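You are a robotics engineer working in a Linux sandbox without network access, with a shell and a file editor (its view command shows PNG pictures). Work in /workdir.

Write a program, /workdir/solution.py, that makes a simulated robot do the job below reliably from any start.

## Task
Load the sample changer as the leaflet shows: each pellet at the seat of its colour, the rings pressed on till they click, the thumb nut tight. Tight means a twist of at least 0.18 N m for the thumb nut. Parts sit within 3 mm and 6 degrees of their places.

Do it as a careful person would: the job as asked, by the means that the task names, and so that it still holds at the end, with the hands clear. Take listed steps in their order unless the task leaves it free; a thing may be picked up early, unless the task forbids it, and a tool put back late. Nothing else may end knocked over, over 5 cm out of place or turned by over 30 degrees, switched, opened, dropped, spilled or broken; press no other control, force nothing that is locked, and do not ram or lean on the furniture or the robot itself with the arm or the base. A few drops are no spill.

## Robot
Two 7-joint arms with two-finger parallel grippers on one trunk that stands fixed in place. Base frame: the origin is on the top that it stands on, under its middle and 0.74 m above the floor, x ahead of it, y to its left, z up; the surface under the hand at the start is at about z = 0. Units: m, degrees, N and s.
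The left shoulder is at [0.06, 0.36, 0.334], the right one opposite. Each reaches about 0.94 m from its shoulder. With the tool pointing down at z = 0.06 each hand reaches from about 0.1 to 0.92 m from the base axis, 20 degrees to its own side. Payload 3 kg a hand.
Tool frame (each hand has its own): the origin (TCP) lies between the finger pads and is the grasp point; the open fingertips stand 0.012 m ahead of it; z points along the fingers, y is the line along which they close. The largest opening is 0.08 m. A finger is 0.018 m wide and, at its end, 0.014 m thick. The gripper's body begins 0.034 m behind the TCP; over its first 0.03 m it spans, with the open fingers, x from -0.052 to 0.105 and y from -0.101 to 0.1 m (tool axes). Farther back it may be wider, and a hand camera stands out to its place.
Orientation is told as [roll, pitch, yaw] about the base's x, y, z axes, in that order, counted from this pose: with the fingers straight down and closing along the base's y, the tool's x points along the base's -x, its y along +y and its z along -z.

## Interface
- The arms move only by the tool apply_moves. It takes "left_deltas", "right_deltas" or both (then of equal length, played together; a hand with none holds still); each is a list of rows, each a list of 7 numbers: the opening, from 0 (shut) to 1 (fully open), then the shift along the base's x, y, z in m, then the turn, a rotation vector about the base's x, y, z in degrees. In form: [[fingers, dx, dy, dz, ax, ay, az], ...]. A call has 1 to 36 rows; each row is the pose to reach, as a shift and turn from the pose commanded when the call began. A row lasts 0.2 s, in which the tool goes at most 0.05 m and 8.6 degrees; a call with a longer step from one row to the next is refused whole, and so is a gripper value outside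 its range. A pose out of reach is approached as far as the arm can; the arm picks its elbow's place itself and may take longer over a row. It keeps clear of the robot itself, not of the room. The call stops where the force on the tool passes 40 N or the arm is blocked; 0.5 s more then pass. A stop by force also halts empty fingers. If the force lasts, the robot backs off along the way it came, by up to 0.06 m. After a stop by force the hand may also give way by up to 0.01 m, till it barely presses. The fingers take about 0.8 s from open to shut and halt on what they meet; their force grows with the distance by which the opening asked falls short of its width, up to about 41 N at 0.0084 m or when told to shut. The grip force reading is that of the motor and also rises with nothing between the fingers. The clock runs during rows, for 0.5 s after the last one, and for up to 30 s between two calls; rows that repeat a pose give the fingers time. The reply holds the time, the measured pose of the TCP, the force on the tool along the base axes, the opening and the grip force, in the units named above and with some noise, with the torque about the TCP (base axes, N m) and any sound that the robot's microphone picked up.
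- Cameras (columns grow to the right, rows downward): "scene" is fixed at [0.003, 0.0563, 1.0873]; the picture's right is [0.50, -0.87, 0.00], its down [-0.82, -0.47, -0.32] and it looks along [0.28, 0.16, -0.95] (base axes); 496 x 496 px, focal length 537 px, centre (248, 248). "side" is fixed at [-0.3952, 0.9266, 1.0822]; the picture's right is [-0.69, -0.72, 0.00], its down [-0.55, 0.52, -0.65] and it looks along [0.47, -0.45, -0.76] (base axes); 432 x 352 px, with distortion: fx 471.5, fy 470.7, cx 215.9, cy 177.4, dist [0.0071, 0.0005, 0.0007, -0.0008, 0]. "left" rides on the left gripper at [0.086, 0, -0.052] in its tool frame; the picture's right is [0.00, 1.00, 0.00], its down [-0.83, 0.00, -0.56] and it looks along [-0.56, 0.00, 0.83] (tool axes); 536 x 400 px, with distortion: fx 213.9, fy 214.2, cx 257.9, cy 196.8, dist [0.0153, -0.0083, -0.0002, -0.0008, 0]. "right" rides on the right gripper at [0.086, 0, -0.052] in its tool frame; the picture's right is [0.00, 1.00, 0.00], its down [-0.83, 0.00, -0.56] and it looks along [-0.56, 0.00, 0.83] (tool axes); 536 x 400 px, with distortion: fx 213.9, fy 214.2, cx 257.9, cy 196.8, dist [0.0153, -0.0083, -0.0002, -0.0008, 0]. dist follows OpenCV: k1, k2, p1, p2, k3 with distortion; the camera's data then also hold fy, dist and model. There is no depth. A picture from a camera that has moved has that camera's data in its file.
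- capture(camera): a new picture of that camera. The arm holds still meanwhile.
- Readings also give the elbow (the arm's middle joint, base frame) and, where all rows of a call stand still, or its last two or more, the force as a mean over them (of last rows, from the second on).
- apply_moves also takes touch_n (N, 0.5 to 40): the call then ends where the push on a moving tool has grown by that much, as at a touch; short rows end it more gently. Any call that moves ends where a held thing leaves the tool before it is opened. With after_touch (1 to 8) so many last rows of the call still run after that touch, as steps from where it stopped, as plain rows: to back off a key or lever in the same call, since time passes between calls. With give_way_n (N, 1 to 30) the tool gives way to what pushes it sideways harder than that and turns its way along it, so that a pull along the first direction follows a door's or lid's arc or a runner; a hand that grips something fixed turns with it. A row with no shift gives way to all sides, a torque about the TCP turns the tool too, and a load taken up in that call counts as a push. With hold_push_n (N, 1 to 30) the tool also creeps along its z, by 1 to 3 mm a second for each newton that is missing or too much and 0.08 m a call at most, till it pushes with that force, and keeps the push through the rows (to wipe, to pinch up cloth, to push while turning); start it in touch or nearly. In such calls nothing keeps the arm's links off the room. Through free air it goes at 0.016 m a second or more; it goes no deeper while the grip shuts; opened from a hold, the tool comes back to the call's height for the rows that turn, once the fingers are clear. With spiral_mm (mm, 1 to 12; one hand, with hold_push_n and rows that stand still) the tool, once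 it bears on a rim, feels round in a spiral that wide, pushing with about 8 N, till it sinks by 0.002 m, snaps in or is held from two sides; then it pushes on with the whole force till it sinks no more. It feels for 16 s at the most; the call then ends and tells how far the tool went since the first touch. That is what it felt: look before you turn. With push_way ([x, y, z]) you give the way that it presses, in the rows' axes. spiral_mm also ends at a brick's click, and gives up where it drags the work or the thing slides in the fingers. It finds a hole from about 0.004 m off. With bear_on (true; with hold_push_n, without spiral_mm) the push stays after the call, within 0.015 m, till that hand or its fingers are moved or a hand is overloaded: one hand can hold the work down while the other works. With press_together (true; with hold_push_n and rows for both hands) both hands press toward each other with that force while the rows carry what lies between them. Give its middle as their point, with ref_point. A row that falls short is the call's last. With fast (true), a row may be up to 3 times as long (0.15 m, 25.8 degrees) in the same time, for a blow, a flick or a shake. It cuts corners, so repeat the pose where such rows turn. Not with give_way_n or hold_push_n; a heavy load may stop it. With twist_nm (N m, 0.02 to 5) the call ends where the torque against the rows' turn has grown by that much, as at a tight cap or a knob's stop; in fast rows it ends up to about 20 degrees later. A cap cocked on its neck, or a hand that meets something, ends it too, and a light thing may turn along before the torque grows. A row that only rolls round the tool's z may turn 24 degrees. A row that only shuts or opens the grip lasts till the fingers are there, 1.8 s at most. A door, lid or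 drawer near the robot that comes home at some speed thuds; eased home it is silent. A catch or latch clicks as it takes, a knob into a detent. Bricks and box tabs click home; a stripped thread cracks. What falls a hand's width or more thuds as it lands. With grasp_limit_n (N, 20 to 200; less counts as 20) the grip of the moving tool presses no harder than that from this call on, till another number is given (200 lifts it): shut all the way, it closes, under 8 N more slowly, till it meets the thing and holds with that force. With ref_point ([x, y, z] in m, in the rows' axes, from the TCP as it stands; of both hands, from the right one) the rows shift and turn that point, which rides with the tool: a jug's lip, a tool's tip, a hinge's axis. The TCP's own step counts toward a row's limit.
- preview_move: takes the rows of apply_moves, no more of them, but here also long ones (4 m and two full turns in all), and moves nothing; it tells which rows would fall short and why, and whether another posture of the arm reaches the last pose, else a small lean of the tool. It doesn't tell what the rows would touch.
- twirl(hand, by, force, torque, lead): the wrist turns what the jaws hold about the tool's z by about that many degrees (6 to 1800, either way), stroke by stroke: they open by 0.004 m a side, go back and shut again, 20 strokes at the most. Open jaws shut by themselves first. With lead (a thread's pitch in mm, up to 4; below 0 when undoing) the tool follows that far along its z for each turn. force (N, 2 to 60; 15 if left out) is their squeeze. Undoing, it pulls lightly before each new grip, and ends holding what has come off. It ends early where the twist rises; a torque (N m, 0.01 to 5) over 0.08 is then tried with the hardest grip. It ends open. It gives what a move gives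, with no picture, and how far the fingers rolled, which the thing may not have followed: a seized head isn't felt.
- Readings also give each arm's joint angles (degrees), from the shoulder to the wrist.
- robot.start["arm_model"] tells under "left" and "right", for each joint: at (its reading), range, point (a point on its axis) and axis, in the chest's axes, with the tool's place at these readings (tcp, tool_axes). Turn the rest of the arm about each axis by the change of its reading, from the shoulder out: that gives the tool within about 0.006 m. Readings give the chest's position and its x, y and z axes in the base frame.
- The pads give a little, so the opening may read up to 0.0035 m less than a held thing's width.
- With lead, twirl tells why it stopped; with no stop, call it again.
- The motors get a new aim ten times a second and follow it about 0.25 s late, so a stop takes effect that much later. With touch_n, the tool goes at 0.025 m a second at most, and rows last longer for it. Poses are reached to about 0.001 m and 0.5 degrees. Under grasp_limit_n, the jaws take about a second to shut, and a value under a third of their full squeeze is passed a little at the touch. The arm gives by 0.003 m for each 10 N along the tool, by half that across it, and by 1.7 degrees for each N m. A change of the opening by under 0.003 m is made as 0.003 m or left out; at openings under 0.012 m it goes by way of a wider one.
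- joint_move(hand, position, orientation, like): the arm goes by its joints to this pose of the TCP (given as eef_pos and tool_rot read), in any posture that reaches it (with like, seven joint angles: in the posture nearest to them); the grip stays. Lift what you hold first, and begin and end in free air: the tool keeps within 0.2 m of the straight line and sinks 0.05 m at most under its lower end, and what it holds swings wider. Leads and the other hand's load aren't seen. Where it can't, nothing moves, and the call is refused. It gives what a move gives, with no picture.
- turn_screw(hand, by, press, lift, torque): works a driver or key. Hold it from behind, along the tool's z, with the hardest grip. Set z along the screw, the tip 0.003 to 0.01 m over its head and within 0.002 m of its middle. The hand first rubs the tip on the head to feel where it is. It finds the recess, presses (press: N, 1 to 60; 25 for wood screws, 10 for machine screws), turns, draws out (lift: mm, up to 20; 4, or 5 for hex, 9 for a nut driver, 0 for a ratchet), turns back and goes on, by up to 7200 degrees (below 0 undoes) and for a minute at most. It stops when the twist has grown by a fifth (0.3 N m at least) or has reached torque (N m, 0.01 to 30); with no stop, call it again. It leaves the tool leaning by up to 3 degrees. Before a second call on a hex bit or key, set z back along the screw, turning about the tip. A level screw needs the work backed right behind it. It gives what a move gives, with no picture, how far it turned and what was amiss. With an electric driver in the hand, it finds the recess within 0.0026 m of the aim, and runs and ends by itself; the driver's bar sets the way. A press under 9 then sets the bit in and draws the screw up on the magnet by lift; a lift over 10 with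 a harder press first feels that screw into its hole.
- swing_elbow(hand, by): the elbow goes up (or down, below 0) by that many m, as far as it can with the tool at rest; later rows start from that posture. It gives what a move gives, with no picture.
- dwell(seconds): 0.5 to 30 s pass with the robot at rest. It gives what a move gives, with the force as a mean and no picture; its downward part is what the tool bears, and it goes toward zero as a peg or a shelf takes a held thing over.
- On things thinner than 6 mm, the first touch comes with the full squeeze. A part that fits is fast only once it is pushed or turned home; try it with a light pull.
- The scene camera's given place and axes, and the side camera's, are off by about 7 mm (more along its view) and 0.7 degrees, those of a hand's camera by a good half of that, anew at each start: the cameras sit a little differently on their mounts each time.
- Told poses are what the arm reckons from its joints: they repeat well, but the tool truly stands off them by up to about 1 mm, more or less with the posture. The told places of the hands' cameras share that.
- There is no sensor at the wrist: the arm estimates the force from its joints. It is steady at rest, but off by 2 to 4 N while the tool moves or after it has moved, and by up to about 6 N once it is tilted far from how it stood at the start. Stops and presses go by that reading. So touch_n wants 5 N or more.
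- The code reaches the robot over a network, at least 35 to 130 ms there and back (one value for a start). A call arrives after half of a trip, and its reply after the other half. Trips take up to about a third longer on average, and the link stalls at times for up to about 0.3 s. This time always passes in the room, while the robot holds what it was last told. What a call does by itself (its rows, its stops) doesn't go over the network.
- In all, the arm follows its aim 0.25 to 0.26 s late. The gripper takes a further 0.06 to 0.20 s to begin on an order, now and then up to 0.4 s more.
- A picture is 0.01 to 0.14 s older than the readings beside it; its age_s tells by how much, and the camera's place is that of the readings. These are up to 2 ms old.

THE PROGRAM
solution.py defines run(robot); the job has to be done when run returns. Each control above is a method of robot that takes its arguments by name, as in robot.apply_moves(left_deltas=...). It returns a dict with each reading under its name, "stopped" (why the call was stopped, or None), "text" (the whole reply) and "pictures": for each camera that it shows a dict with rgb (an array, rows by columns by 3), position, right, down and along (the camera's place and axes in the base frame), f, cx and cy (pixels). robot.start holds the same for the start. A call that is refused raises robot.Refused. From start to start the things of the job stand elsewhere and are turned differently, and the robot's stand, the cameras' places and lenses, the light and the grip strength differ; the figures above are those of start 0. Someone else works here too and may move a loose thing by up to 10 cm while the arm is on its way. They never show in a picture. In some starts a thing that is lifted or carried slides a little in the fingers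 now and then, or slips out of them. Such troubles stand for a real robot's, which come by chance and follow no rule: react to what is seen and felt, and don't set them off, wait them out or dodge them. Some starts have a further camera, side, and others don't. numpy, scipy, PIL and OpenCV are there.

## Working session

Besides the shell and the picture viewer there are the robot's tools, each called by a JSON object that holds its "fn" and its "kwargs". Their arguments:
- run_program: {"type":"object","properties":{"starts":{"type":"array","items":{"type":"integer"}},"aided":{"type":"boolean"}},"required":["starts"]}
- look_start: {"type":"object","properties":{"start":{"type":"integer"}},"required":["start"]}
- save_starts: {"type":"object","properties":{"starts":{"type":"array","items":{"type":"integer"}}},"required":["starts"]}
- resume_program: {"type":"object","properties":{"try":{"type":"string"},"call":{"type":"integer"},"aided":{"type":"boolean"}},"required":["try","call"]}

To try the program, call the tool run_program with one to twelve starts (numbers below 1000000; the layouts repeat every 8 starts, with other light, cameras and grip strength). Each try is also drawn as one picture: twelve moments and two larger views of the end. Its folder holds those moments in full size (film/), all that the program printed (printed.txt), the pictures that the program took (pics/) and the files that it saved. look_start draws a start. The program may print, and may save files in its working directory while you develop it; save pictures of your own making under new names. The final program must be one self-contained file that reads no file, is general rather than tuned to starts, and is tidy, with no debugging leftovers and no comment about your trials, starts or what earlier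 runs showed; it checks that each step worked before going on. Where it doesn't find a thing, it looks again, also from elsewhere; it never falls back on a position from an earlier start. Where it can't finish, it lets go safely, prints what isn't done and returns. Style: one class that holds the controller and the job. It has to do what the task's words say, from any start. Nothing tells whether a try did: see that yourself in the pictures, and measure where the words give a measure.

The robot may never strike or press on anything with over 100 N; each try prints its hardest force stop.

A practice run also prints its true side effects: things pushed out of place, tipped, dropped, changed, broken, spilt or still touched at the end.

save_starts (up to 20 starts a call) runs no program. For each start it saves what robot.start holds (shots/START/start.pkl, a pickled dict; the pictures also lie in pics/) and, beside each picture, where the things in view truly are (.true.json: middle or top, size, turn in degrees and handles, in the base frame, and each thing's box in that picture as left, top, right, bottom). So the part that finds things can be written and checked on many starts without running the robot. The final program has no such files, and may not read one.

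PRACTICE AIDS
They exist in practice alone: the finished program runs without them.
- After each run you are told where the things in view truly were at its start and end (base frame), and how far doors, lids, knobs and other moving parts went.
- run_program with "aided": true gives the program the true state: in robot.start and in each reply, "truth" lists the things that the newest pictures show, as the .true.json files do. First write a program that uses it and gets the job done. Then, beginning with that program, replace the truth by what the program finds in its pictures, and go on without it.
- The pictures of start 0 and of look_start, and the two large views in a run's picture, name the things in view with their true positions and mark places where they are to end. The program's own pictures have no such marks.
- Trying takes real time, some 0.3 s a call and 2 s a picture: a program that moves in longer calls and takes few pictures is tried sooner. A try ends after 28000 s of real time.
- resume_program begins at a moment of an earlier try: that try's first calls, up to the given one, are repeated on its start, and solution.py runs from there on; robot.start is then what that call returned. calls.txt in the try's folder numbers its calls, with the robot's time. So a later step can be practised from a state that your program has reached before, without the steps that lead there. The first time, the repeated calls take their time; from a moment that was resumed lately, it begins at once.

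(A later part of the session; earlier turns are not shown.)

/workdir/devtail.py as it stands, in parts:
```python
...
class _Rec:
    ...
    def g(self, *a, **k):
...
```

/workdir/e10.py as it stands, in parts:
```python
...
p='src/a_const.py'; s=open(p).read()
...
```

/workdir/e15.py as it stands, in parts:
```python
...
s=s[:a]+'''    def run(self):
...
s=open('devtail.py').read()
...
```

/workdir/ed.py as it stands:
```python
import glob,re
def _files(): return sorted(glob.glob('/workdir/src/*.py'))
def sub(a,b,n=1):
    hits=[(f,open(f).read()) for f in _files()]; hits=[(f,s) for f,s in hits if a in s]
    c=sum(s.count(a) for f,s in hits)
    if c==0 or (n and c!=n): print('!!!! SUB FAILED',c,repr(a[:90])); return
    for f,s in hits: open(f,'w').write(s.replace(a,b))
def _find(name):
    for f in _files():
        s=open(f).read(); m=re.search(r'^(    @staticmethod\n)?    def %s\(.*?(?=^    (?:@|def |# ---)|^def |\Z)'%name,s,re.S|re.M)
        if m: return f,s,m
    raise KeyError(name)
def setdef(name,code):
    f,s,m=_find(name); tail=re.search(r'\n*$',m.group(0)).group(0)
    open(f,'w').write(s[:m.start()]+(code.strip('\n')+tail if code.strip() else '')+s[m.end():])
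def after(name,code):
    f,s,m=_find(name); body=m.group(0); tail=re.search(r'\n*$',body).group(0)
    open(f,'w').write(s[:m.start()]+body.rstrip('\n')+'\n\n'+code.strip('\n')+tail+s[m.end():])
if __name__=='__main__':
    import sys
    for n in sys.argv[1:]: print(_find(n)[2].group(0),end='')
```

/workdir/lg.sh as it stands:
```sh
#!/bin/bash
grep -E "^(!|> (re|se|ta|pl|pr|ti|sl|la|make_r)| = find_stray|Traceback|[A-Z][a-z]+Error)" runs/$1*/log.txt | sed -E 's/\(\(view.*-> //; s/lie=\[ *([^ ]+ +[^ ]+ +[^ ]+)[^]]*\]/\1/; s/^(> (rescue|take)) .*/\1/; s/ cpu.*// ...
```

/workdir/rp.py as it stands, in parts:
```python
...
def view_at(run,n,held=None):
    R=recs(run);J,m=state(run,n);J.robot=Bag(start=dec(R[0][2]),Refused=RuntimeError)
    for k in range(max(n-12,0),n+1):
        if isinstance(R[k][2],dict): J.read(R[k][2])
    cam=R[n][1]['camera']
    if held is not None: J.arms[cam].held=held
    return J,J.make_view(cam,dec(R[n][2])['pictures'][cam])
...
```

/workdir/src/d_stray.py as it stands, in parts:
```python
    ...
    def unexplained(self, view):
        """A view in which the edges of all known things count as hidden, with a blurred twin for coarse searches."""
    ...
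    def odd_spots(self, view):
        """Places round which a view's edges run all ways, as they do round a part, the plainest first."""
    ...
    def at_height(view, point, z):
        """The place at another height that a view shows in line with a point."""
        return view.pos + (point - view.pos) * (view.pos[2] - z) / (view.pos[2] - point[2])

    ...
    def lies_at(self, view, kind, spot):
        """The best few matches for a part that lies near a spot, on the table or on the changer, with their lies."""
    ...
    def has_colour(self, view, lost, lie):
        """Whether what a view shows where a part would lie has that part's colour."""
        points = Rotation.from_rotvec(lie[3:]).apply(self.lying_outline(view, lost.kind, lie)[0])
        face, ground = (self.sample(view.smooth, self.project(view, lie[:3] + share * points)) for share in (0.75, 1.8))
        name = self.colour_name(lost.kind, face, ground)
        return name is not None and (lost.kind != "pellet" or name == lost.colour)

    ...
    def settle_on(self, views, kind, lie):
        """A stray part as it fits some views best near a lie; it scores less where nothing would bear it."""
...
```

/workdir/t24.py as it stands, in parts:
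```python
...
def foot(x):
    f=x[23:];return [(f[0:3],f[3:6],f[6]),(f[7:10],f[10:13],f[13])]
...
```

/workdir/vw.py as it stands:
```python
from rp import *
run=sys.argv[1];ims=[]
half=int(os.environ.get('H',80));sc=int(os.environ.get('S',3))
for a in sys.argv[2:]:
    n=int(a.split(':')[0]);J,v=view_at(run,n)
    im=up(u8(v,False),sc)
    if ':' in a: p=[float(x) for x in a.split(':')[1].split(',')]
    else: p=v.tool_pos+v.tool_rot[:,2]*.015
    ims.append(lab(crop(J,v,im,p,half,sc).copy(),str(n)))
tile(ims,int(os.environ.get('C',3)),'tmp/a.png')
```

{"fn": "run_program", "kwargs": {"starts": [200,201,202,203,204,205,206,207]}}

```text
start 200: the program ran to its end; ended at 1103 s after 557 calls; force stops 0; side effects: none; picture: runs/036_start200/film.png
truly, at the start (base frame, m): sample changer middle [0.237, 0.25, 0.046], turned -103.0 degrees; sample cup middle [0.214, 0.411, 0.01], turned -94.0 degrees; blue pellet middle [0.404, 0.387, 0.012], turned -91.0 degrees; sample cup middle [0.136, 0.476, 0.01], turned -80.0 degrees; red pellet middle [0.397, 0.558, 0.012], turned -91.0 degrees; sample cup middle [0.295, 0.576, 0.01], turned -92.0 degrees; green pellet middle [0.395, 0.33, 0.012], turned -91.0 degrees; sample cup middle [0.336, 0.642, 0.01], turned -117.0 degrees; yellow pellet middle [0.405, 0.501, 0.012], turned -91.0 degrees; sample cup middle [0.243, 0.707, 0.01], turned -108.0 degrees; purple pellet middle [0.396, 0.444, 0.012], turned -91.0 degrees; white spacer middle [0.416, 0.149, 0.017], turned -103.0 degrees; dust cover middle [0.425, -0.055, 0.009], turned -74.0 degrees; snap ring middle [0.088, 0.202, 0.008], turned 167.0 degrees; snap ring middle [0.26, -0.012, 0.008], turned -179.0 degrees; snap ring middle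 [0.085, 0.046, 0.008], turned 169.0 degrees
truly, at the end (base frame, m): sample changer middle [0.237, 0.25, 0.046], turned -103.0 degrees; sample cup middle [0.232, 0.31, 0.04], turned -103.0 degrees; blue pellet middle [0.178, 0.264, 0.052], turned -20.0 degrees; sample cup middle [0.206, 0.197, 0.04], turned -140.0 degrees; red pellet middle [0.205, 0.197, 0.052], turned -30.0 degrees; sample cup middle [0.178, 0.264, 0.04], turned 179.0 degrees; green pellet middle [0.277, 0.204, 0.052], turned -98.0 degrees; sample cup middle [0.294, 0.274, 0.04], turned -53.0 degrees; yellow pellet middle [0.294, 0.273, 0.052], turned 17.0 degrees; sample cup middle [0.277, 0.204, 0.04], turned -56.0 degrees; purple pellet middle [0.232, 0.311, 0.052], turned 150.0 degrees; white spacer middle [0.237, 0.25, 0.047], turned -36.0 degrees; dust cover middle [0.237, 0.25, 0.073], turned -33.0 degrees; snap ring middle [0.294, 0.274, 0.052], turned -132.0 degrees; snap ring middle [0.206, 0.197, 0.052], turned -175.0 degrees; snap ring middle [0.232, 0.31, 0.052], turned -160.0 degrees
Setback: the cup isn't where it was seen.
The sample changer is loaded and the thumb nut is tight.
calls 557 real 1164 cpu 109

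start 201: the program ran to its end; ended at 976 s after 522 calls; force stops 0; side effects: none; picture: runs/036_start201/film.png
truly, at the start (base frame, m): sample changer middle [0.3, -0.263, 0.046], turned -59.0 degrees; sample cup middle [0.135, -0.211, 0.01], turned -50.0 degrees; blue pellet middle [0.262, 0.008, 0.012], turned -43.0 degrees; sample cup middle [0.136, -0.039, 0.01], turned -31.0 degrees; red pellet middle [0.131, 0.118, 0.012], turned -43.0 degrees; sample cup middle [0.076, -0.122, 0.01], turned -68.0 degrees; green pellet middle [0.298, -0.037, 0.012], turned -43.0 degrees; sample cup middle [0.024, -0.193, 0.01], turned -48.0 degrees; yellow pellet middle [0.178, 0.085, 0.012], turned -43.0 degrees; sample cup middle [-0.055, -0.071, 0.01], turned -56.0 degrees; purple pellet middle [0.214, 0.04, 0.012], turned -43.0 degrees; white spacer middle [0.457, -0.324, 0.017], turned -50.0 degrees; dust cover middle [0.601, -0.368, 0.009], turned -36.0 degrees; snap ring middle [0.332, -0.446, 0.008], turned -132.0 degrees; snap ring middle [0.433, -0.453, 0.008], turned -155.0 degrees; snap ring middle [0.467, -0.554, 0.008], turned -157.0 degrees
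truly, at the end (base frame, m): sample changer middle [0.3, -0.263, 0.046], turned -59.0 degrees; sample cup middle [0.361, -0.269, 0.04], turned -30.0 degrees; blue pellet middle [0.262, 0.008, 0.012], turned -43.0 degrees; sample cup middle [0.147, -0.035, 0.02], turned -45.0 degrees; red pellet middle [0.131, 0.118, 0.012], turned -43.0 degrees; sample cup middle [0.248, -0.295, 0.04], turned -31.0 degrees; green pellet middle [0.298, -0.037, 0.012], turned -43.0 degrees; sample cup middle [0.313, -0.323, 0.04], turned -2.0 degrees; yellow pellet middle [0.178, 0.085, 0.012], turned -43.0 degrees; sample cup middle [-0.045, -0.005, 0.01], turned 9.0 degrees; purple pellet middle [0.214, 0.04, 0.012], turned -43.0 degrees; white spacer middle [0.457, -0.324, 0.017], turned -50.0 degrees; dust cover middle [0.601, -0.368, 0.009], turned -36.0 degrees; snap ring middle [0.332, -0.446, 0.008], turned -132.0 degrees; snap ring middle [0.433, -0.453, 0.008], turned -155.0 degrees; snap ring middle [0.467, -0.554, 0.008], turned -157.0 degrees
Setback: the cup slipped out of the fingers.
Setback: the lost cup isn't to be seen.
Setback: the cup slipped out of the fingers.
Setback: the cup slipped out of the fingers.
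Setback: the lost cup isn't to be seen.
Setback: no hand can get at the cup.
Setback: no hand can get at the cup.
Setback: the left arm finds no free way.
Setback: the left arm finds no free way.
Setback: the left arm finds no free way.
Setback: the left arm finds no free way.
Setback: the left arm finds no free way.
Setback: the left arm finds no free way.
Setback: the left arm finds no free way.
Setback: the left arm finds no free way.
Giving up. Not done: 2 x cup, 5 x pellet, 5 x ring, 1 x spacer, 1 x cover, 1 x nut, tightening the nut.
calls 522 real 972 cpu 292

start 202: the program ran to its end; ended at 1084 s after 558 calls; force stops 0; side effects: none; picture: runs/036_start202/film.png
truly, at the start (base frame, m): sample changer middle [0.345, 0.223, 0.046], turned -144.0 degrees; sample cup middle [0.279, 0.385, 0.01], turned -133.0 degrees; blue pellet middle [0.555, 0.409, 0.012], turned -142.0 degrees; sample cup middle [0.351, 0.442, 0.01], turned -100.0 degrees; red pellet middle [0.685, 0.52, 0.012], turned -142.0 degrees; sample cup middle [0.458, 0.541, 0.01], turned -124.0 degrees; green pellet middle [0.505, 0.38, 0.012], turned -142.0 degrees; sample cup middle [0.469, 0.46, 0.01], turned -114.0 degrees; yellow pellet middle [0.645, 0.479, 0.012], turned -142.0 degrees; sample cup middle [0.548, 0.665, 0.01], turned -141.0 degrees; purple pellet middle [0.595, 0.45, 0.012], turned -142.0 degrees; white spacer middle [0.283, 0.095, 0.017], turned -148.0 degrees; dust cover middle [0.176, -0.028, 0.009], turned -135.0 degrees; snap ring middle [0.148, 0.212, 0.008], turned 163.0 degrees; snap ring middle [0.228, 0.133, 0.008], turned 149.0 degrees; snap ring middle [0.096, 0.124, 0.008], turned 114.0 degrees
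truly, at the end (base frame, m): sample changer middle [0.345, 0.223, 0.046], turned -144.0 degrees; sample cup middle [0.309, 0.273, 0.04], turned -144.0 degrees; blue pellet middle [0.309, 0.273, 0.052], turned -12.0 degrees; sample cup middle [0.345, 0.162, 0.04], turned -156.0 degrees; red pellet middle [0.286, 0.206, 0.052], turned -24.0 degrees; sample cup middle [0.381, 0.273, 0.04], turned 112.0 degrees; green pellet middle [0.345, 0.162, 0.052], turned 179.0 degrees; sample cup middle [0.286, 0.205, 0.04], turned -17.0 degrees; yellow pellet middle [0.402, 0.204, 0.052], turned 145.0 degrees; sample cup middle [0.402, 0.204, 0.04], turned 153.0 degrees; purple pellet middle [0.382, 0.273, 0.052], turned -86.0 degrees; white spacer middle [0.345, 0.223, 0.047], turned -148.0 degrees; dust cover middle [0.345, 0.224, 0.073], turned -142.0 degrees; snap ring middle [0.309, 0.273, 0.052], turned 130.0 degrees; snap ring middle [0.286, 0.205, 0.052], turned 158.0 degrees; snap ring middle [0.345, 0.162, 0.052], turned 87.0 degrees
The sample changer is loaded and the thumb nut is tight.
calls 558 real 1211 cpu 102

start 203: the program ran to its end; ended at 1124 s after 571 calls; force stops 1, the hardest at 40 N; side effects: none; picture: runs/036_start203/film.png
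truly, at the start (base frame, m): sample changer middle [0.348, 0.215, 0.046], turned -120.0 degrees; sample cup middle [0.28, 0.397, 0.01], turned -170.0 degrees; blue pellet middle [0.537, 0.409, 0.012], turned -142.0 degrees; sample cup middle [0.368, 0.418, 0.01], turned -110.0 degrees; red pellet middle [0.667, 0.52, 0.012], turned -142.0 degrees; sample cup middle [0.427, 0.513, 0.01], turned -105.0 degrees; green pellet middle [0.487, 0.38, 0.012], turned -142.0 degrees; sample cup middle [0.479, 0.578, 0.01], turned -146.0 degrees; yellow pellet middle [0.627, 0.478, 0.012], turned -142.0 degrees; sample cup middle [0.557, 0.664, 0.01], turned -112.0 degrees; purple pellet middle [0.577, 0.45, 0.012], turned -142.0 degrees; white spacer middle [0.301, 0.054, 0.017], turned -119.0 degrees; dust cover middle [0.244, -0.068, 0.009], turned -134.0 degrees; snap ring middle [0.202, 0.324, 0.008], turned 155.0 degrees; snap ring middle [0.186, 0.132, 0.008], turned 100.0 degrees; snap ring middle [0.008, 0.15, 0.008], turned 147.0 degrees
truly, at the end (base frame, m): sample changer middle [0.348, 0.215, 0.046], turned -120.0 degrees; sample cup middle [0.295, 0.245, 0.04], turned 173.0 degrees; blue pellet middle [0.295, 0.244, 0.052], turned -60.0 degrees; sample cup middle [0.303, 0.175, 0.04], turned -162.0 degrees; red pellet middle [0.302, 0.175, 0.052], turned -16.0 degrees; sample cup middle [0.373, 0.16, 0.04], turned -173.0 degrees; green pellet middle [0.373, 0.159, 0.052], turned -177.0 degrees; sample cup middle [0.408, 0.222, 0.04], turned 140.0 degrees; yellow pellet middle [0.408, 0.222, 0.052], turned -176.0 degrees; sample cup middle [0.36, 0.275, 0.04], turned -115.0 degrees; purple pellet middle [0.361, 0.276, 0.052], turned -135.0 degrees;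 white spacer middle [0.348, 0.216, 0.047], turned -116.0 degrees; dust cover middle [0.348, 0.215, 0.073], turned -129.0 degrees; snap ring middle [0.373, 0.16, 0.052], turned 154.0 degrees; snap ring middle [0.408, 0.222, 0.052], turned 83.0 degrees; snap ring middle [0.36, 0.275, 0.052], turned 95.0 degrees
The sample changer is loaded and the thumb nut is tight.
calls 571 real 1234 cpu 105

start 204: the program ran to its end; ended at 1117 s after 569 calls; force stops 0; side effects: none; picture: runs/036_start204/film.png
truly, at the start (base frame, m): sample changer middle [0.348, 0.238, 0.046], turned -139.0 degrees; sample cup middle [0.324, 0.447, 0.01], turned -103.0 degrees; blue pellet middle [0.55, 0.386, 0.012], turned -129.0 degrees; sample cup middle [0.435, 0.411, 0.01], turned -136.0 degrees; red pellet middle [0.652, 0.523, 0.012], turned -129.0 degrees; sample cup middle [0.418, 0.55, 0.01], turned -113.0 degrees; green pellet middle [0.508, 0.346, 0.012], turned -129.0 degrees; sample cup middle [0.5, 0.589, 0.01], turned -120.0 degrees; yellow pellet middle [0.622, 0.474, 0.012], turned -129.0 degrees; sample cup middle [0.604, 0.604, 0.01], turned -123.0 degrees; purple pellet middle [0.58, 0.435, 0.012], turned -129.0 degrees; white spacer middle [0.264, 0.087, 0.017], turned -128.0 degrees; dust cover middle [0.18, -0.031, 0.009], turned -138.0 degrees; snap ring middle [0.134, 0.221, 0.008], turned 154.0 degrees; snap ring middle [0.228, 0.156, 0.008], turned 127.0 degrees; snap ring middle [0.042, 0.201, 0.008], turned 149.0 degrees
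truly, at the end (base frame, m): sample changer middle [0.348, 0.238, 0.046], turned -139.0 degrees; sample cup middle [0.308, 0.284, 0.04], turned -139.0 degrees; blue pellet middle [0.308, 0.284, 0.052], turned 4.0 degrees; sample cup middle [0.292, 0.215, 0.04], turned 151.0 degrees; red pellet middle [0.292, 0.215, 0.052], turned -13.0 degrees; sample cup middle [0.38, 0.29, 0.04], turned 96.0 degrees; green pellet middle [0.353, 0.178, 0.052], turned -177.0 degrees; sample cup middle [0.408, 0.225, 0.04], turned 175.0 degrees; yellow pellet middle [0.408, 0.224, 0.052], turned 178.0 degrees; sample cup middle [0.353, 0.177, 0.04], turned -134.0 degrees; purple pellet middle [0.38, 0.29, 0.052], turned -104.0 degrees; white spacer middle [0.348, 0.239, 0.047], turned -128.0 degrees; dust cover middle [0.348, 0.239, 0.073], turned -143.0 degrees; snap ring middle [0.308, 0.284, 0.052], turned 125.0 degrees; snap ring middle [0.38, 0.29, 0.052], turned 119.0 degrees; snap ring middle [0.292, 0.215, 0.052], turned 136.0 degrees
Setback: the cup isn't where it was seen.
The sample changer is loaded and the thumb nut is tight.
calls 569 real 1198 cpu 103

start 205: the program ran to its end; ended at 1034 s after 549 calls; force stops 1, the hardest at 40 N; side effects: none; picture: runs/036_start205/film.png
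truly, at the start (base frame, m): sample changer middle [0.335, -0.251, 0.046], turned -47.0 degrees; sample cup middle [0.149, -0.243, 0.01], turned -61.0 degrees; blue pellet middle [0.206, 0.034, 0.012], turned -27.0 degrees; sample cup middle [0.099, -0.168, 0.01], turned -22.0 degrees; red pellet middle [0.05, 0.105, 0.012], turned -27.0 degrees; sample cup middle [0.088, -0.058, 0.01], turned -13.0 degrees; green pellet middle [0.254, 0.001, 0.012], turned -27.0 degrees; sample cup middle [-0.014, -0.136, 0.01], turned -18.0 degrees; yellow pellet middle [0.105, 0.086, 0.012], turned -27.0 degrees; sample cup middle [-0.072, -0.08, 0.01], turned -75.0 degrees; purple pellet middle [0.152, 0.053, 0.012], turned -27.0 degrees; white spacer middle [0.524, -0.278, 0.017], turned -67.0 degrees; dust cover middle [0.61, -0.383, 0.009], turned -43.0 degrees; snap ring middle [0.463, -0.342, 0.008], turned -148.0 degrees; snap ring middle [0.323, -0.455, 0.008], turned -109.0 degrees; snap ring middle [0.426, -0.489, 0.008], turned -123.0 degrees
truly, at the end (base frame, m): sample changer middle [0.335, -0.251, 0.046], turned -47.0 degrees; sample cup middle [0.36, -0.306, 0.04], turned -92.0 degrees; blue pellet middle [0.291, -0.292, 0.052], turned -26.0 degrees; sample cup middle [0.347, -0.191, 0.04], turned 29.0 degrees; red pellet middle [0.359, -0.306, 0.052], turned 83.0 degrees; sample cup middle [0.396, -0.243, 0.04], turned 16.0 degrees; green pellet middle [0.397, -0.243, 0.052], turned -27.0 degrees; sample cup middle [0.282, -0.221, 0.04], turned -77.0 degrees; yellow pellet middle [0.348, -0.19, 0.052], turned 82.0 degrees; sample cup middle [0.291, -0.292, 0.04], turned 20.0 degrees; purple pellet middle [0.283, -0.221, 0.052], turned -23.0 degrees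; white spacer middle [0.335, -0.25, 0.047], turned -78.0 degrees; dust cover middle [0.336, -0.251, 0.073], turned 17.0 degrees; snap ring middle [0.396, -0.243, 0.052], turned -133.0 degrees; snap ring middle [0.291, -0.292, 0.052], turned -73.0 degrees; snap ring middle [0.36, -0.306, 0.052], turned -32.0 degrees
The sample changer is loaded and the thumb nut is tight.
calls 549 real 1152 cpu 113

start 206: the program ran to its end; ended at 1234 s after 602 calls; force stops 0; side effects: none; picture: runs/036_start206/film.png
truly, at the start (base frame, m): sample changer middle [0.296, 0.249, 0.046], turned -131.0 degrees; sample cup middle [0.464, 0.345, 0.01], turned -169.0 degrees; blue pellet middle [0.533, 0.243, 0.012], turned -135.0 degrees; sample cup middle [0.388, 0.384, 0.01], turned -155.0 degrees; red pellet middle [0.647, 0.37, 0.012], turned -135.0 degrees; sample cup middle [0.315, 0.51, 0.01], turned -135.0 degrees; green pellet middle [0.487, 0.208, 0.012], turned -135.0 degrees; sample cup middle [0.409, 0.556, 0.01], turned -150.0 degrees; yellow pellet middle [0.613, 0.324, 0.012], turned -135.0 degrees; sample cup middle [0.503, 0.668, 0.01], turned -112.0 degrees; purple pellet middle [0.567, 0.289, 0.012], turned -135.0 degrees; white spacer middle [0.214, 0.13, 0.017], turned -130.0 degrees; dust cover middle [0.238, -0.098, 0.009], turned -111.0 degrees; snap ring middle [0.182, 0.334, 0.008], turned 119.0 degrees; snap ring middle [0.113, 0.196, 0.008], turned 161.0 degrees; snap ring middle [0.123, 0.099, 0.008], turned 165.0 degrees
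truly, at the end (base frame, m): sample changer middle [0.302, 0.245, 0.046], turned -122.0 degrees; sample cup middle [0.363, 0.25, 0.04], turned 131.0 degrees; blue pellet middle [0.251, 0.277, 0.052], turned -106.0 degrees; sample cup middle [0.256, 0.206, 0.04], turned 167.0 degrees; red pellet middle [0.256, 0.207, 0.052], turned -89.0 degrees; sample cup middle [0.251, 0.277, 0.04], turned 135.0 degrees; green pellet middle [0.325, 0.19, 0.052], turned -126.0 degrees; sample cup middle [0.317, 0.304, 0.04], turned -13.0 degrees; yellow pellet middle [0.363, 0.25, 0.052], turned -122.0 degrees; sample cup middle [0.325, 0.189, 0.04], turned 35.0 degrees; purple pellet middle [0.317, 0.304, 0.052], turned -125.0 degrees; white spacer middle [0.302, 0.246, 0.047], turned -134.0 degrees; dust cover middle [0.302, 0.246, 0.073], turned -100.0 degrees; snap ring middle [0.251, 0.277, 0.052], turned -160.0 degrees; snap ring middle [0.317, 0.304, 0.052], turned 119.0 degrees; snap ring middle [0.256, 0.206, 0.052], turned 161.0 degrees
The sample changer is loaded and the thumb nut is tight.
calls 602 real 1345 cpu 164

start 207: the program ran to its end; ended at 1113 s after 577 calls; force stops 1, the hardest at 40 N; side effects: none; picture: runs/036_start207/film.png
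truly, at the start (base frame, m): sample changer middle [0.348, 0.199, 0.046], turned -141.0 degrees; sample cup middle [0.255, 0.374, 0.01], turned -160.0 degrees; blue pellet middle [0.513, 0.342, 0.012], turned -151.0 degrees; sample cup middle [0.41, 0.447, 0.01], turned -167.0 degrees; red pellet middle [0.658, 0.433, 0.012], turned -151.0 degrees; sample cup middle [0.362, 0.541, 0.01], turned -122.0 degrees; green pellet middle [0.46, 0.321, 0.012], turned -151.0 degrees; sample cup middle [0.531, 0.533, 0.01], turned -110.0 degrees; yellow pellet middle [0.613, 0.398, 0.012], turned -151.0 degrees; sample cup middle [0.598, 0.591, 0.01], turned -100.0 degrees; purple pellet middle [0.559, 0.377, 0.012], turned -151.0 degrees; white spacer middle [0.218, 0.14, 0.017], turned -150.0 degrees; dust cover middle [0.268, -0.038, 0.009], turned -135.0 degrees; snap ring middle [0.148, 0.251, 0.008], turned 173.0 degrees; snap ring middle [0.16, 0.105, 0.008], turned 113.0 degrees; snap ring middle [0.128, 0.007, 0.008], turned 143.0 degrees
truly, at the end (base frame, m): sample changer middle [0.348, 0.199, 0.046], turned -141.0 degrees; sample cup middle [0.31, 0.247, 0.04], turned -114.0 degrees; blue pellet middle [0.31, 0.247, 0.052], turned 7.0 degrees; sample cup middle [0.407, 0.183, 0.04], turned 152.0 degrees; red pellet middle [0.291, 0.178, 0.052], turned -75.0 degrees; sample cup middle [0.291, 0.178, 0.04], turned 177.0 degrees; green pellet middle [0.351, 0.139, 0.052], turned 177.0 degrees; sample cup middle [0.381, 0.25, 0.04], turned -85.0 degrees; yellow pellet middle [0.407, 0.183, 0.052], turned 178.0 degrees; sample cup middle [0.351, 0.139, 0.04], turned -111.0 degrees; purple pellet middle [0.381, 0.251, 0.052], turned 118.0 degrees; white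 spacer middle [0.348, 0.199, 0.047], turned -158.0 degrees; dust cover middle [0.348, 0.199, 0.073], turned -130.0 degrees; snap ring middle [0.407, 0.183, 0.052], turned -127.0 degrees; snap ring middle [0.381, 0.25, 0.052], turned 93.0 degrees; snap ring middle [0.291, 0.178, 0.052], turned -117.0 degrees
Setback: the cup isn't where it was seen.
Setback: the ring isn't where it was seen.
Setback: the ring isn't where it was seen.
The sample changer is loaded and the thumb nut is tight.
calls 577 real 1229 cpu 136
```

```bash
cd /workdir && grep -H -B3 "passed its limit" runs/036_start20[357]/log.txt | grep -v "stops so far.*stops so far" | cut -c10-230 | awk '!/fit_/' | head -20; ./lg.sh 036_start201 10 | cut -c1-1300
```

```text
start203/log.txt-   #408 t644 r2.1 apply r n1 g0.00 d[ -0.    0.2 -23.9] {'touch_n': 8} -> [373.  159.6  82.3] [   0.   -28.7 -170. ] F[0.2 1.3 1.2] w0.0418  
start203/log.txt-   #409 t645 r1.6 apply r n4 g0.00 d[ -0.3  -0.3 -11.9] {'touch_n': 8} -> [372.8 159.2  70.4] [   0.   -28.7 -170. ] F[0.1 0.  1.3] w0.0418  
start203/log.txt-   #410 t648 r4.7 apply r n12 g0.00 d[  0.    0.  -13.8] {'touch_n': 8} -> [373.  159.7  62.6] [   0.   -28.7 -170. ] F[1.6 1.4 1.1] w0.0418 STOP stopped in row 12 (right hand): the force on the tool chan
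start203/log.txt:   #411 t651 r5.7 apply r n14 g0.00 d[  0.   0. -20.] {'touch_n': 32} -> [374.8 159.8  58. ] [   0.1  -28.5 -169.9] F[-0.4 -0.6  1.8] w0.0418 STOP stopped in row 13 (right hand): the force on the tool pas

start205/log.txt-   #337 t531 r2.6 apply r n1 g0.00 d[ -0.3   0.4 -22.9] {'touch_n': 8} -> [ 394.5 -244.5   81.8] [ 0.  -0.1 31.6] F[3.  1.  2.7] w0.0407  
start205/log.txt-   #338 t533 r2.5 apply r n5 g0.00 d[  0.2   0.2 -12. ] {'touch_n': 8} -> [ 394.7 -243.9   69.7] [ 0.  -0.1 31.6] F[4.  0.6 1.3] w0.0407  
start205/log.txt-   #339 t536 r5.6 apply r n12 g0.00 d[  0.    0.  -13.7] {'touch_n': 8} -> [ 395.4 -243.5   60.6] [ 0.  -0.1 31.6] F[ 4.  -1.   1.5] w0.0407 STOP stopped in row 12 (right hand): the force on the tool chan
start205/log.txt:   #340 t538 r6.1 apply r n14 g0.00 d[  0.   0. -20.] {'touch_n': 32} -> [ 395.3 -243.7   58.6] [ 0.  -0.4 31.8] F[ 2.1 -1.3  1.9] w0.0406 STOP stopped in row 10 (right hand): the force on the tool passed

start207/log.txt-   #92 t173 r1.3 apply l n1 g0.00 d[ -0.3  -0.6 -25. ] {'touch_n': 8} -> [350.9 139.3  68.9] [  0.   -0.1 -83.4] F[-0.8 -0.5 -1.4] w0.0391  
start207/log.txt-   #93 t175 r1.7 apply l n5 g0.00 d[ -0.   -0.4 -12.4] {'touch_n': 8} -> [350.7 137.6  55.7] [  0.   -0.1 -83.4] F[ 0.1 -1.  -1.4] w0.0391  
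start207/log.txt:   #94 t177 r1.9 apply l n10 g0.00 d[  0.    0.  -11.1] {'touch_n': 8} -> [350.5 138.2  48.4] [  0.   -0.1 -83.4] F[ 0.7  0.8 -0.7] w0.0391 STOP stopped in row 10 (left hand): the force on the tool passed
> take|> place (left)|> take|> place (left)|> take|> place (left)|> take|! take the cup slipped out of the fingers
> recover ()|  None|  None|  {cup 0.142 -0.044 0.010 axis=[ 0.017 -0.020 0.999] tilt=0.027 base=-0.000 score=0.562}|  None|  None|  {cup 0.712 -0.046 0.020 axis=[ 0.615 -0.787 -0.037] tilt=1.608 base=0.000 score=0.426}|  None|  None|  None|  {cup 0.187 0.094 0.009 axis=[ 0.001 -0.009 -1. ] tilt=3.132 base=-0.000 score=0.491}|  None|  None|! recover the lost cup isn't to be seen|> take|> place (right)|! place the cup slipped out of the fingers
> recover ()|  {cup -0.127 -0.095 0.009 axis=[ 0.027 0.003 -0.999] tilt=3.114 base=-0.001 score=0.824}|> rescue|> place (right)|> set_aside (right)|! set_aside the cup slipped out of the fingers|! place the cup slipped out of the fingers
> recover ()|  None|  {cup -0.037 -0.001 0.010 axis=[ 0.049 0.103 -0.993] tilt=3.027 base=-0.001 score=0.436}|  None|  None|  {cup 0.145 0.161 0.020 axis=[ 0.675 0.737 -0.031] tilt=1.602 base=-0.000 score=0.464}|  None|  None|  {cup 0.328 -0.433 0.010 axis=[ 0.003 -0.015 -0.999] tilt=3.125 base=-0.000 score=0.465}|  None|  None|  {cup 0.332 -0.031 0.01 axis=[-0.008 0.039 -0.999] tilt=3.102 base=-0.000 score=0.455}|  None|! recover the lost cup isn't to be seen|> make_room ({cup colour=grey foot=[0.063 0.272 0. ] score=0.082 missed=0 error=0.011})|! choose no hand can get at the cup|> make_room ({cup colour=grey foot=[0.061 0.280 0. ] score=0.040 missed=0 error=0.003})|! choose no hand can get at the cup
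> recover ()|  {cup 0.057 0.282 0.01 axis=[-0.034 0.084 -0.995] tilt=3.05 base=-0.001 score=0.618}|  {cup 0.057 0.282 0.009 axis=[-0.015 0.085 -0.996] tilt=3.055 base=-0.001 score=0.498}|> rescue|! rescue the left arm finds no free way|! recover the left arm finds no free way
> recover ()|  {cup 0.058 0.283 0.010 axis=[-0.037 0.116 -0.992] tilt=3.019 base=-0.002 score=0.674}|> rescue|! rescue the left arm finds no free way|! recover the left arm finds no free way
> recover ()|  {cup 0.057 0.284 0.008 axis=[-0.014 0.143 -0.989] tilt=2.997 base=-0.003 score=0.641}|  {cup 0.058 0.283 0.009 axis=[-0.015 0.116 -0.993] tilt=3.024 base=-0.003 score=0.520}|> rescue|! rescue the left arm finds no free way|! recover the left arm finds no free way
> recover ()|  {cup 0.180 0.115 0.019 axis=[0.683 0.724 0.088] tilt=1.482 base=-0.000 score=0.453}|  {cup 0.102 0.131 0.019 axis=[-0.736 0.676 0.012] tilt=1.559 base=-0.000 score=0.477}|  {cup 0.180 0.115 0.02 axis=[0.675 0.721 0.152] tilt=1.418 base=-0.001 score=0.465}|  None|  None|  {cup 0.062 -0.277 0.010 axis=[-0.008 -0.035 0.999] tilt=0.035 base=-0.000 score=0.551}|  {cup 0.057 -0.282 0.009 axis=[-0.04 -0.118 -0.992] tilt=3.016 base=-0.002 score=0.502}|  {cup 0.063 -0.280 0.008 axis=[ 0.045 0.043 -0.998] tilt=3.079 base=-0.002 score=0.427}|> rescue|! rescue the left arm finds no free way|! recover the left arm finds no free way
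> recover ()|  {cup 0.057 0.282 0.009 axis=[-0.030 0.076 -0.996] tilt=3.059 base=-0.001 score=0.627}|  {cup 0.057 0.283 0.008 axis=[-0.022 0.090 -0.995] tilt=3.048 base=-0.003 score=0.599}|> rescue|! rescue the left arm finds no free way|! recover the left arm finds no free way
> recover ()|  {cup 0.056 0.282 0.011 axis=[ 0.000 0.091 -0.995] tilt=3.05 base=-4.77e-05 score=0.612}|  {cup 0.057 0.282 0.011 axis=[-0.001 0.113 -0.993] tilt=3.028 base=-0.000 score=0.589}|> rescue|! rescue the left arm finds no free way|! recover the left arm finds no free way
```

View /workdir/runs/036_start201/film.png

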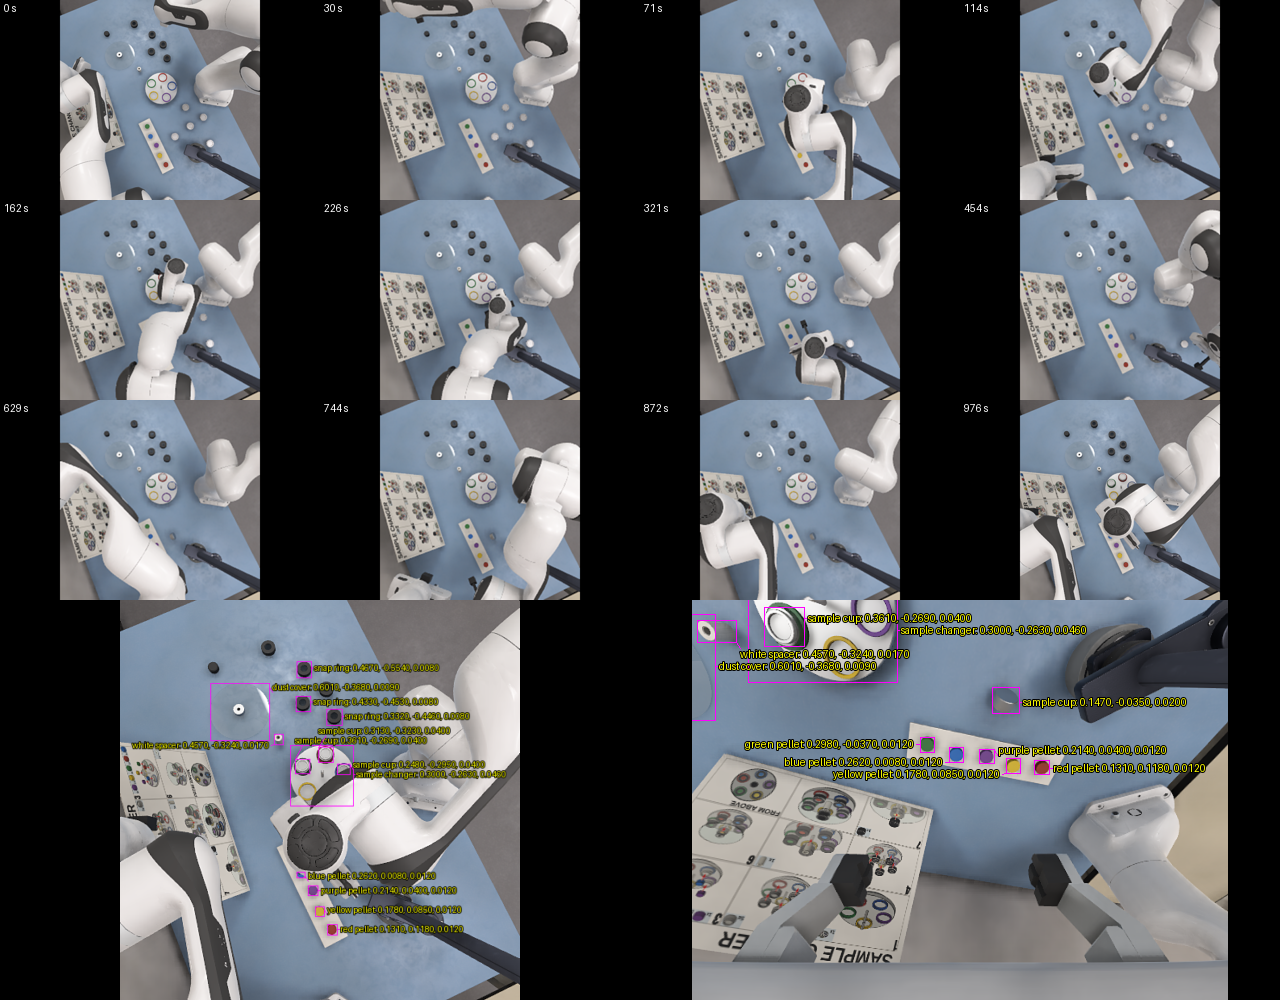

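```bash
cd /workdir && L=runs/036_start201/log.txt; grep -n "slipped" $L | cut -c1-60; for n in $(grep -n "^! \(take\|place\) the cup slipped" $L | cut -d: -f1); do sed -n "$((n-22)),${n}p" $L | grep -E "^> (take|rescue)|#|fit_part" | tail -9 | cut -c1-240; echo; done; grep "^> take" $L | cut -c1-200
```

```text
251:! take the cup slipped out of the fingers
385:! place the cup slipped out of the fingers
411:! set_aside the cup slipped out of the fingers
412:! place the cup slipped out of the fingers
 = fit_part ((view155), cup) -> ([ 0.1359 -0.039  -0.0002], 0.4904) cpu0.0
 = fit_part ((view155), cup) -> ([ 0.1398 -0.0385 -0.    ], 0.251) cpu0.0
 = fit_part ((view155), cup) -> ([ 0.1393 -0.0418 -0.0001], 0.2738) cpu0.0
   #156 t260 r0.7 apply l n1 g0.67 d[ -4.5   6.2 -26.5] {'touch_n': 8} -> [139.4 -46.   47.1] [  0.1 -15.1 119.8] F[ 0.3  1.9 -0.8] w0.0543  
   #157 t262 r1.0 apply l n10 g0.67 d[ -3.5   6.8 -26.8] {'touch_n': 8} -> [135.9 -39.   20.1] [  0.1 -15.1 119.9] F[0.3 2.  0.2] w0.0543  
 = fit_part ((view159), cup) -> ([ 0.1355 -0.0383  0.0001], 0.4908) cpu0.0
 = fit_part ((view159), cup) -> ([ 0.1311 -0.0345 -0.0003], 0.1579) cpu0.0
   #160 t265 r0.7 apply l n1 g0.00 d[0. 0. 0.]  -> [135.8 -39.   20.2] [  0.1 -15.1 119.9] F[0.1 2.1 0.2] w0.0392  
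   #161 t266 r1.0 apply l n4 g0.00 d[  7.2 -12.3  53.3]  -> [142.7 -51.5  74.3] [  0.1 -15.  119.9] F[ 1.   1.2 -1.1] w0.0000 STOP stopped in row 4 (left hand): the held thing left the tool; the commanded pose is now the measured one {'stop

 = fit_part ((view239), cup) -> ([-0.0578 -0.0731  0.    ], 0.4665) cpu0.0
   #240 t418 r1.2 apply r n1 g0.67 d[ 11.   12.8 -19.3] {'touch_n': 8} -> [-74.9 -87.   40.3] [  -0.1   44.7 -140.2] F[-0.6  1.7  0.2] w0.0540  
   #241 t421 r1.7 apply r n10 g0.67 d[ 15.1  12.8 -19.8] {'touch_n': 8} -> [-59.6 -74.1  20.1] [  -0.2   44.7 -140.2] F[-1.5  2.   0.3] w0.0540  
 = fit_part ((view243), cup) -> ([-0.0556 -0.0711 -0.0001], 0.6471) cpu0.0
 = fit_part ((view243), cup) -> ([-0.0545 -0.0723 -0.    ], 0.6176) cpu0.0
 = fit_part ((view243), cup) -> ([-0.0515 -0.0715 -0.0001], 0.3296) cpu0.0
   #244 t424 r1.5 apply r n1 g0.00 d[0. 0. 0.]  -> [-59.7 -74.3  20.2] [  -0.1   44.7 -140.2] F[-1.7  2.1  0.7] w0.0389  
   #245 t425 r1.5 apply r n4 g0.00 d[-29.9 -24.8  39.2]  -> [-89.2 -99.6  59.6] [  -0.1   44.7 -140.2] F[-1.6  3.6 -0.6] w0.0389  
   #246 t429 r3.5 joint r dq[-6  3  5  0 -2 -2  2]  -> [-91.8 -76.  154.1] [  -1.3   48.9 -141.8] F[-2.3  1.6  0.3] w0.0000 STOP stopped (right hand): the held thing left the tool; the commanded pose is now the measured one {'heard': 'thud'

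> rescue ({kind=cup colour=grey place=[-0.0918 -0.076   0.1541] duds=[]}, {kind=cup lie=[-0.1275 -0.0958  0.0092  3.1408 -0.1847  0.0422] axis=[ 0.0271  0.0033 -0.9996] tilt=3.114 base=-0.001351 score=0.824}, (view251, view256), 0)
   #257 t450 r3.1 apply r n1 g0.64 d[0. 0. 0.]  -> [-163.5 -110.7  210.2] [ -0.1  -0.2 133.9] F[-0.1  3.4  2.6] w0.0510  
   #258 t454 r2.2 joint r dq[-2  0  2  0  0  0  0]  -> [-161.7 -102.8  142.5] [  14.7    5.6 -108.5] F[-2.4  2.3  2.9] w0.0510  
   #259 t457 r2.2 joint r dq[-5  0  5  0 -1  1  1]  -> [-153.9 -100.5   65.7] [ -0.1 -29.   10.1] F[-2.   1.5 -0.8] w0.0510  
   #262 t460 r1.2 apply r n1 g0.64 d[ 12.7   2.3 -23.5] {'touch_n': 8} -> [-141.   -98.    41.8] [  0.  -29.    9.9] F[-2.1  0.7 -0.3] w0.0510  
   #263 t462 r1.6 apply r n10 g0.64 d[ 13.5   2.3 -24.3] {'touch_n': 8} -> [-127.3  -95.9   17.9] [  0.  -29.    9.9] F[-1.9  1.5 -0.6] w0.0510  
   #264 t464 r1.4 apply r n1 g0.00 d[0. 0. 0.]  -> [-127.4  -96.1   17.5] [  0.  -29.    9.9] F[-1.6  1.7 -0.5] w0.0395  
   #265 t465 r1.6 apply r n4 g0.00 d[-26.5  -4.4  48.2]  -> [-153.5 -100.7   65.4] [  0.  -29.1   9.9] F[-3.3  1.2  0.1] w0.0395  
   #266 t471 r6.1 joint r dq[ 1 -1 -1  1  0 -1 -1]  -> [-168.6  -36.2   98.6] [ 40.9  -0.8 -99.5] F[-1.8  1.5  0.3] w0.0000 STOP stopped (right hand): the held thing left the tool; the commanded pose is now the measured one {'stopped (right

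> take (left, {kind=cup colour=grey foot=[ 0.0763 -0.1218 -0.    ] score=0.04415 missed=0 error=0.003476}, [ 0.      0.     -0.0185  0.    ], 2)
> take (left, {kind=cup colour=grey foot=[ 0.0246 -0.1926  0.    ] score=0.2182 missed=0 error=0.001981}, [ 0.      0.     -0.0185  0.    ], 3)
> take (left, {kind=cup colour=grey foot=[ 0.1309 -0.205   0.    ] score=0.005983 missed=0 error=0.001556}, [-0.0053  0.     -0.0198  0.2618], 4)
> take (left, {kind=cup colour=grey foot=[ 0.1365 -0.0395  0.    ] score=0.1205 missed=0 error=0.002243}, [-0.0053  0.     -0.0198  0.2618], 0)
> take (right, {kind=cup colour=grey foot=[-0.0524 -0.0717  0.    ] score=0.1665 missed=0 error=0.003763}, [ 0.011   0.     -0.018  -0.7854], 0)
```

```bash
cd /workdir && grep -c "left the tool" runs/01*/log.txt runs/02[0-4]*/log.txt runs/036*/log.txt | grep -v ":0" | tr '\n' ' '; ls -d runs/01*/log.txt runs/02[0-4]*/log.txt runs/036*/log.txt | wc -l; sed -n 252,330p runs/036_start201/log.txt | grep -E "^ = look_|find_stray" | sed -E 's/cpu.*//; s/ = //' | cut -c1-60 | tr '\n' '|' | cut -c1-900
```

```text
runs/015_start6/log.txt:1 runs/019_start105/log.txt:2 runs/021_start110/log.txt:1 runs/024_start110/log.txt:1 runs/036_start201/log.txt:3 28
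look_at  -> view165 |look_at  -> view169 |find_stray ((view165, view169), cup) -> None |look_at  -> view173 |find_stray ((view165, view169, view173), cup) -> None |look_elsewhere  -> view177 |find_stray ((view177), cup) -> {kind=cup lie=[ 0.1422 -0.044|look_at  -> view182 |look_at  -> view187 |find_stray ((view182, view187), cup) -> None |look_at  -> view191 |find_stray ((view182, view187, view191), cup) -> None |look_elsewhere  -> view197 |find_stray ((view197), cup) -> {kind=cup lie=[ 0.7127 -0.046|look_elsewhere  -> view200 |look_at  -> view200 |look_elsewhere  -> view203 |look_at  -> view203 |find_stray ((view200, view203), cup) -> None |look_elsewhere  -> view206 |look_at  -> view206 |find_stray ((view200, view203, view206), cup) -> None |look_elsewhere  -> view209 |find_stray ((view209), cup) -> None |
```

```bash
cd /workdir && rm -f tmp/a.png; P=0.147,-0.035,0.02; H=40 S=3 C=6 python vw.py 036_start201 165:$P 169:$P 173:$P 177:$P 182:$P 187:$P
```

```text
(no output)
```

View /workdir/tmp/a.png

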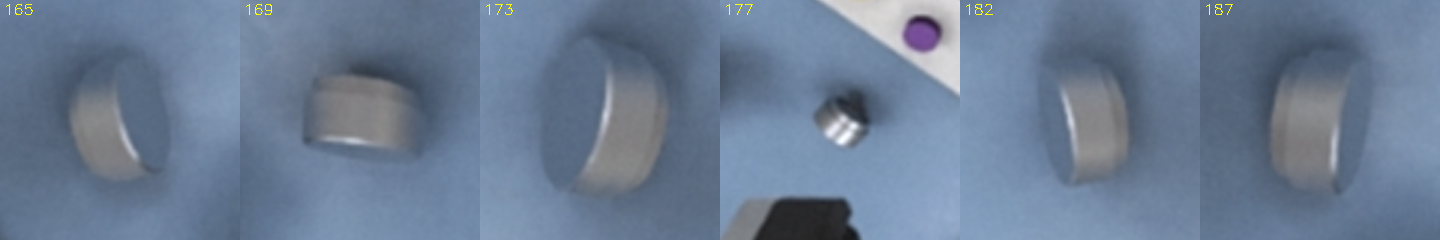

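```bash
cd /workdir && cat > t37.py <<'EOF'
from rp import *
run='036_start201';P=np.array([0.147,-0.035,0.02])
vs=[];lost=Bag(kind='cup',colour='grey',duds=np.zeros((0,3)))
for n in (165,169,173,182,187):
    J,v=view_at(run,n); J.parts=[p for p in J.parts if np.linalg.norm(p.foot[:2]-P[:2])>.03]
    u=J.unexplained(v); sp=J.odd_spots(u)
    d=[np.linalg.norm(J.at_height(u,s,.02)-P) for s in sp]
    print(n,len(sp),np.round(d,3)[:5])
    L=J.lies_at(u,'cup',J.at_height(u,P,.03))
    print('   ',[(round(float(s),2),J.has_colour(u,lost,l),round(float(np.linalg.norm(l[3:])),1)) for s,l in L])
    u.guesses=[(s,u,l) for s,l in L]; vs.append(u)
    best=max((J.settle_on([u],'cup',l) for s,l in L),key=lambda s:s.score); print('   ',best.lie[:3].round(4),best.axis.round(2),round(best.score,2))
for w in (vs[:2],vs[:3],vs[3:]):
    best=max((J.settle_on(w,'cup',g[2]) for u in w for g in u.guesses),key=lambda s:s.score); print(best.lie[:3].round(4),best.axis.round(2),round(best.score,2))
EOF
python t37.py; python ed.py nearest_edges; cat t31.py | head -50
```

```text
165 12 [0.007 0.158 0.022 0.148 0.031]
    [(0.4, False, 1.6), (0.38, False, 3.1), (0.35, False, 1.6), (0.32, True, 1.6), (0.32, False, 1.6), (0.29, True, 0.0)]
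    [ 0.1382 -0.0404  0.0199] [-0.91 -0.42  0.  ] 0.38
169 12 [0.005 0.027 0.033 0.024 0.246]
    [(0.41, True, 0.0), (0.4, False, 3.1), (0.31, True, 1.6), (0.3, True, 1.6), (0.28, True, 1.6), (0.26, True, 1.6)]
    [ 0.1498 -0.0365  0.0201] [-0.76 -0.65  0.03] 0.38
173 12 [0.005 0.032 0.025 0.145 0.034]
    [(0.41, False, 3.1), (0.34, True, 1.6), (0.33, True, 1.6), (0.29, True, 1.6), (0.27, True, 1.6), (0.27, True, 0.0)]
    [ 0.1473 -0.0375  0.0107] [-0.    0.06 -1.  ] 0.4
182 12 [0.003 0.029 0.147 0.247 0.03 ]
    [(0.4, True, 3.1), (0.4, True, 0.0), (0.36, True, 1.6), (0.35, True, 1.6), (0.33, True, 1.6), (0.3, True, 1.6)]
    [ 0.1485 -0.0389  0.0109] [-0.04  0.02  1.  ] 0.36
187 12 [0.01  0.02  0.147 0.035 0.038]
    [(0.32, False, 3.1), (0.31, True, 1.6), (0.3, True, 0.0), (0.3, True, 1.6), (0.29, True, 1.6), (0.27, True, 1.6)]
    [ 0.1548 -0.0346  0.0199] [ 0.72  0.69 -0.06] 0.33
[ 0.1445 -0.0354  0.0104] [-0.03 -0.01 -1.  ] 0.32
[ 0.1447 -0.0359  0.011 ] [-0.04  0.01 -1.  ] 0.33
[ 0.1473 -0.0268  0.0199] [ 0.72  0.69 -0.05] 0.31
    def nearest_edges(self, view, pixels, normals, reach, rising=False):
        """The strongest edge within reach of each pixel along its normal, and its contrast.

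        With rising, only steps from a deep colour to a pale one count.
        """
        offsets = np.arange(-reach - 1.5, reach + 1.6, 0.5)
        profile = self.sample(view.smooth, pixels[:, None] + normals[:, None] * offsets[:, None])
        if rising:
            profile = profile.min(2)
            steps = profile[:, 4:] - profile[:, :-4]
        else:
            steps = np.linalg.norm(profile[:, 4:] - profile[:, :-4], axis=2) / np.sqrt(3)
        offsets, rows = offsets[2:-2], np.arange(len(pixels))
        peaks = (steps[:, 1:-1] >= steps[:, 2:]) & (steps[:, 1:-1] > steps[:, :-2])
        best = 1 + (peaks * steps[:, 1:-1] * np.exp(-0.7 * (offsets[1:-1] / reach) ** 2)).argmax(1)
        before, peak, after = steps[rows, best - 1], steps[rows, best], steps[rows, best + 1]
        shift = offsets[best] + 0.25 * ((before - after) / np.minimum(before - 2 * peak + after, -1e-6)).clip(-1, 1)
        found = pixels + normals * shift[:, None]
        floor = 3 + 0.04 * profile.reshape(len(pixels), -1).mean(1)
        contrast = np.where(peaks[rows, best - 1] & (self.sample(view.clear, found) > 0.99), peak, 0)
        return found, (contrast / floor - 1).clip(0, 1)

from t30 import *
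def draw(J,v,s,im,sc):
    P=s.lie[:3]+Rotation.from_rotvec(s.lie[3:]).apply(J.lying_outline(v,s.kind,s.lie)[0])
    for p in J.project(v,P): cv2.circle(im,tuple(((p+.5)*sc-.5).round().astype(int)),1,(255,255,0),-1)
if __name__=='__main__':
  for c in CASES:
    J,vs=case(c); kind,true=c[1],np.array(c[4]); lost=Bag(kind=kind,colour=c[2]); o=[]
    for sel in ([0,1,2],[0,1],[0]):
        s=J.find_stray([vs[k] for k in sel],lost)
        o.append(s and '%.2f %s %s'%(s.score,np.round((s.lie[:3]-true)*1e3).astype(int),np.round(s.axis,2)))
    print(kind,c[3][0],*o,sep=' | ')
    # absent kinds
    o=[]
    for k,col in (('cup','grey'),('ring','black'),('spacer','grey'),('nut','black'),('pellet','blue')):
        if k!=kind:
            s=J.find_stray(vs,Bag(kind=k,colour=col)); o.append(k+(s and ' %.2f(%d)'%(s.score,np.linalg.norm(s.lie[:3]-true)*1e3) or ' -'))
    print('    absent:',*o)
```

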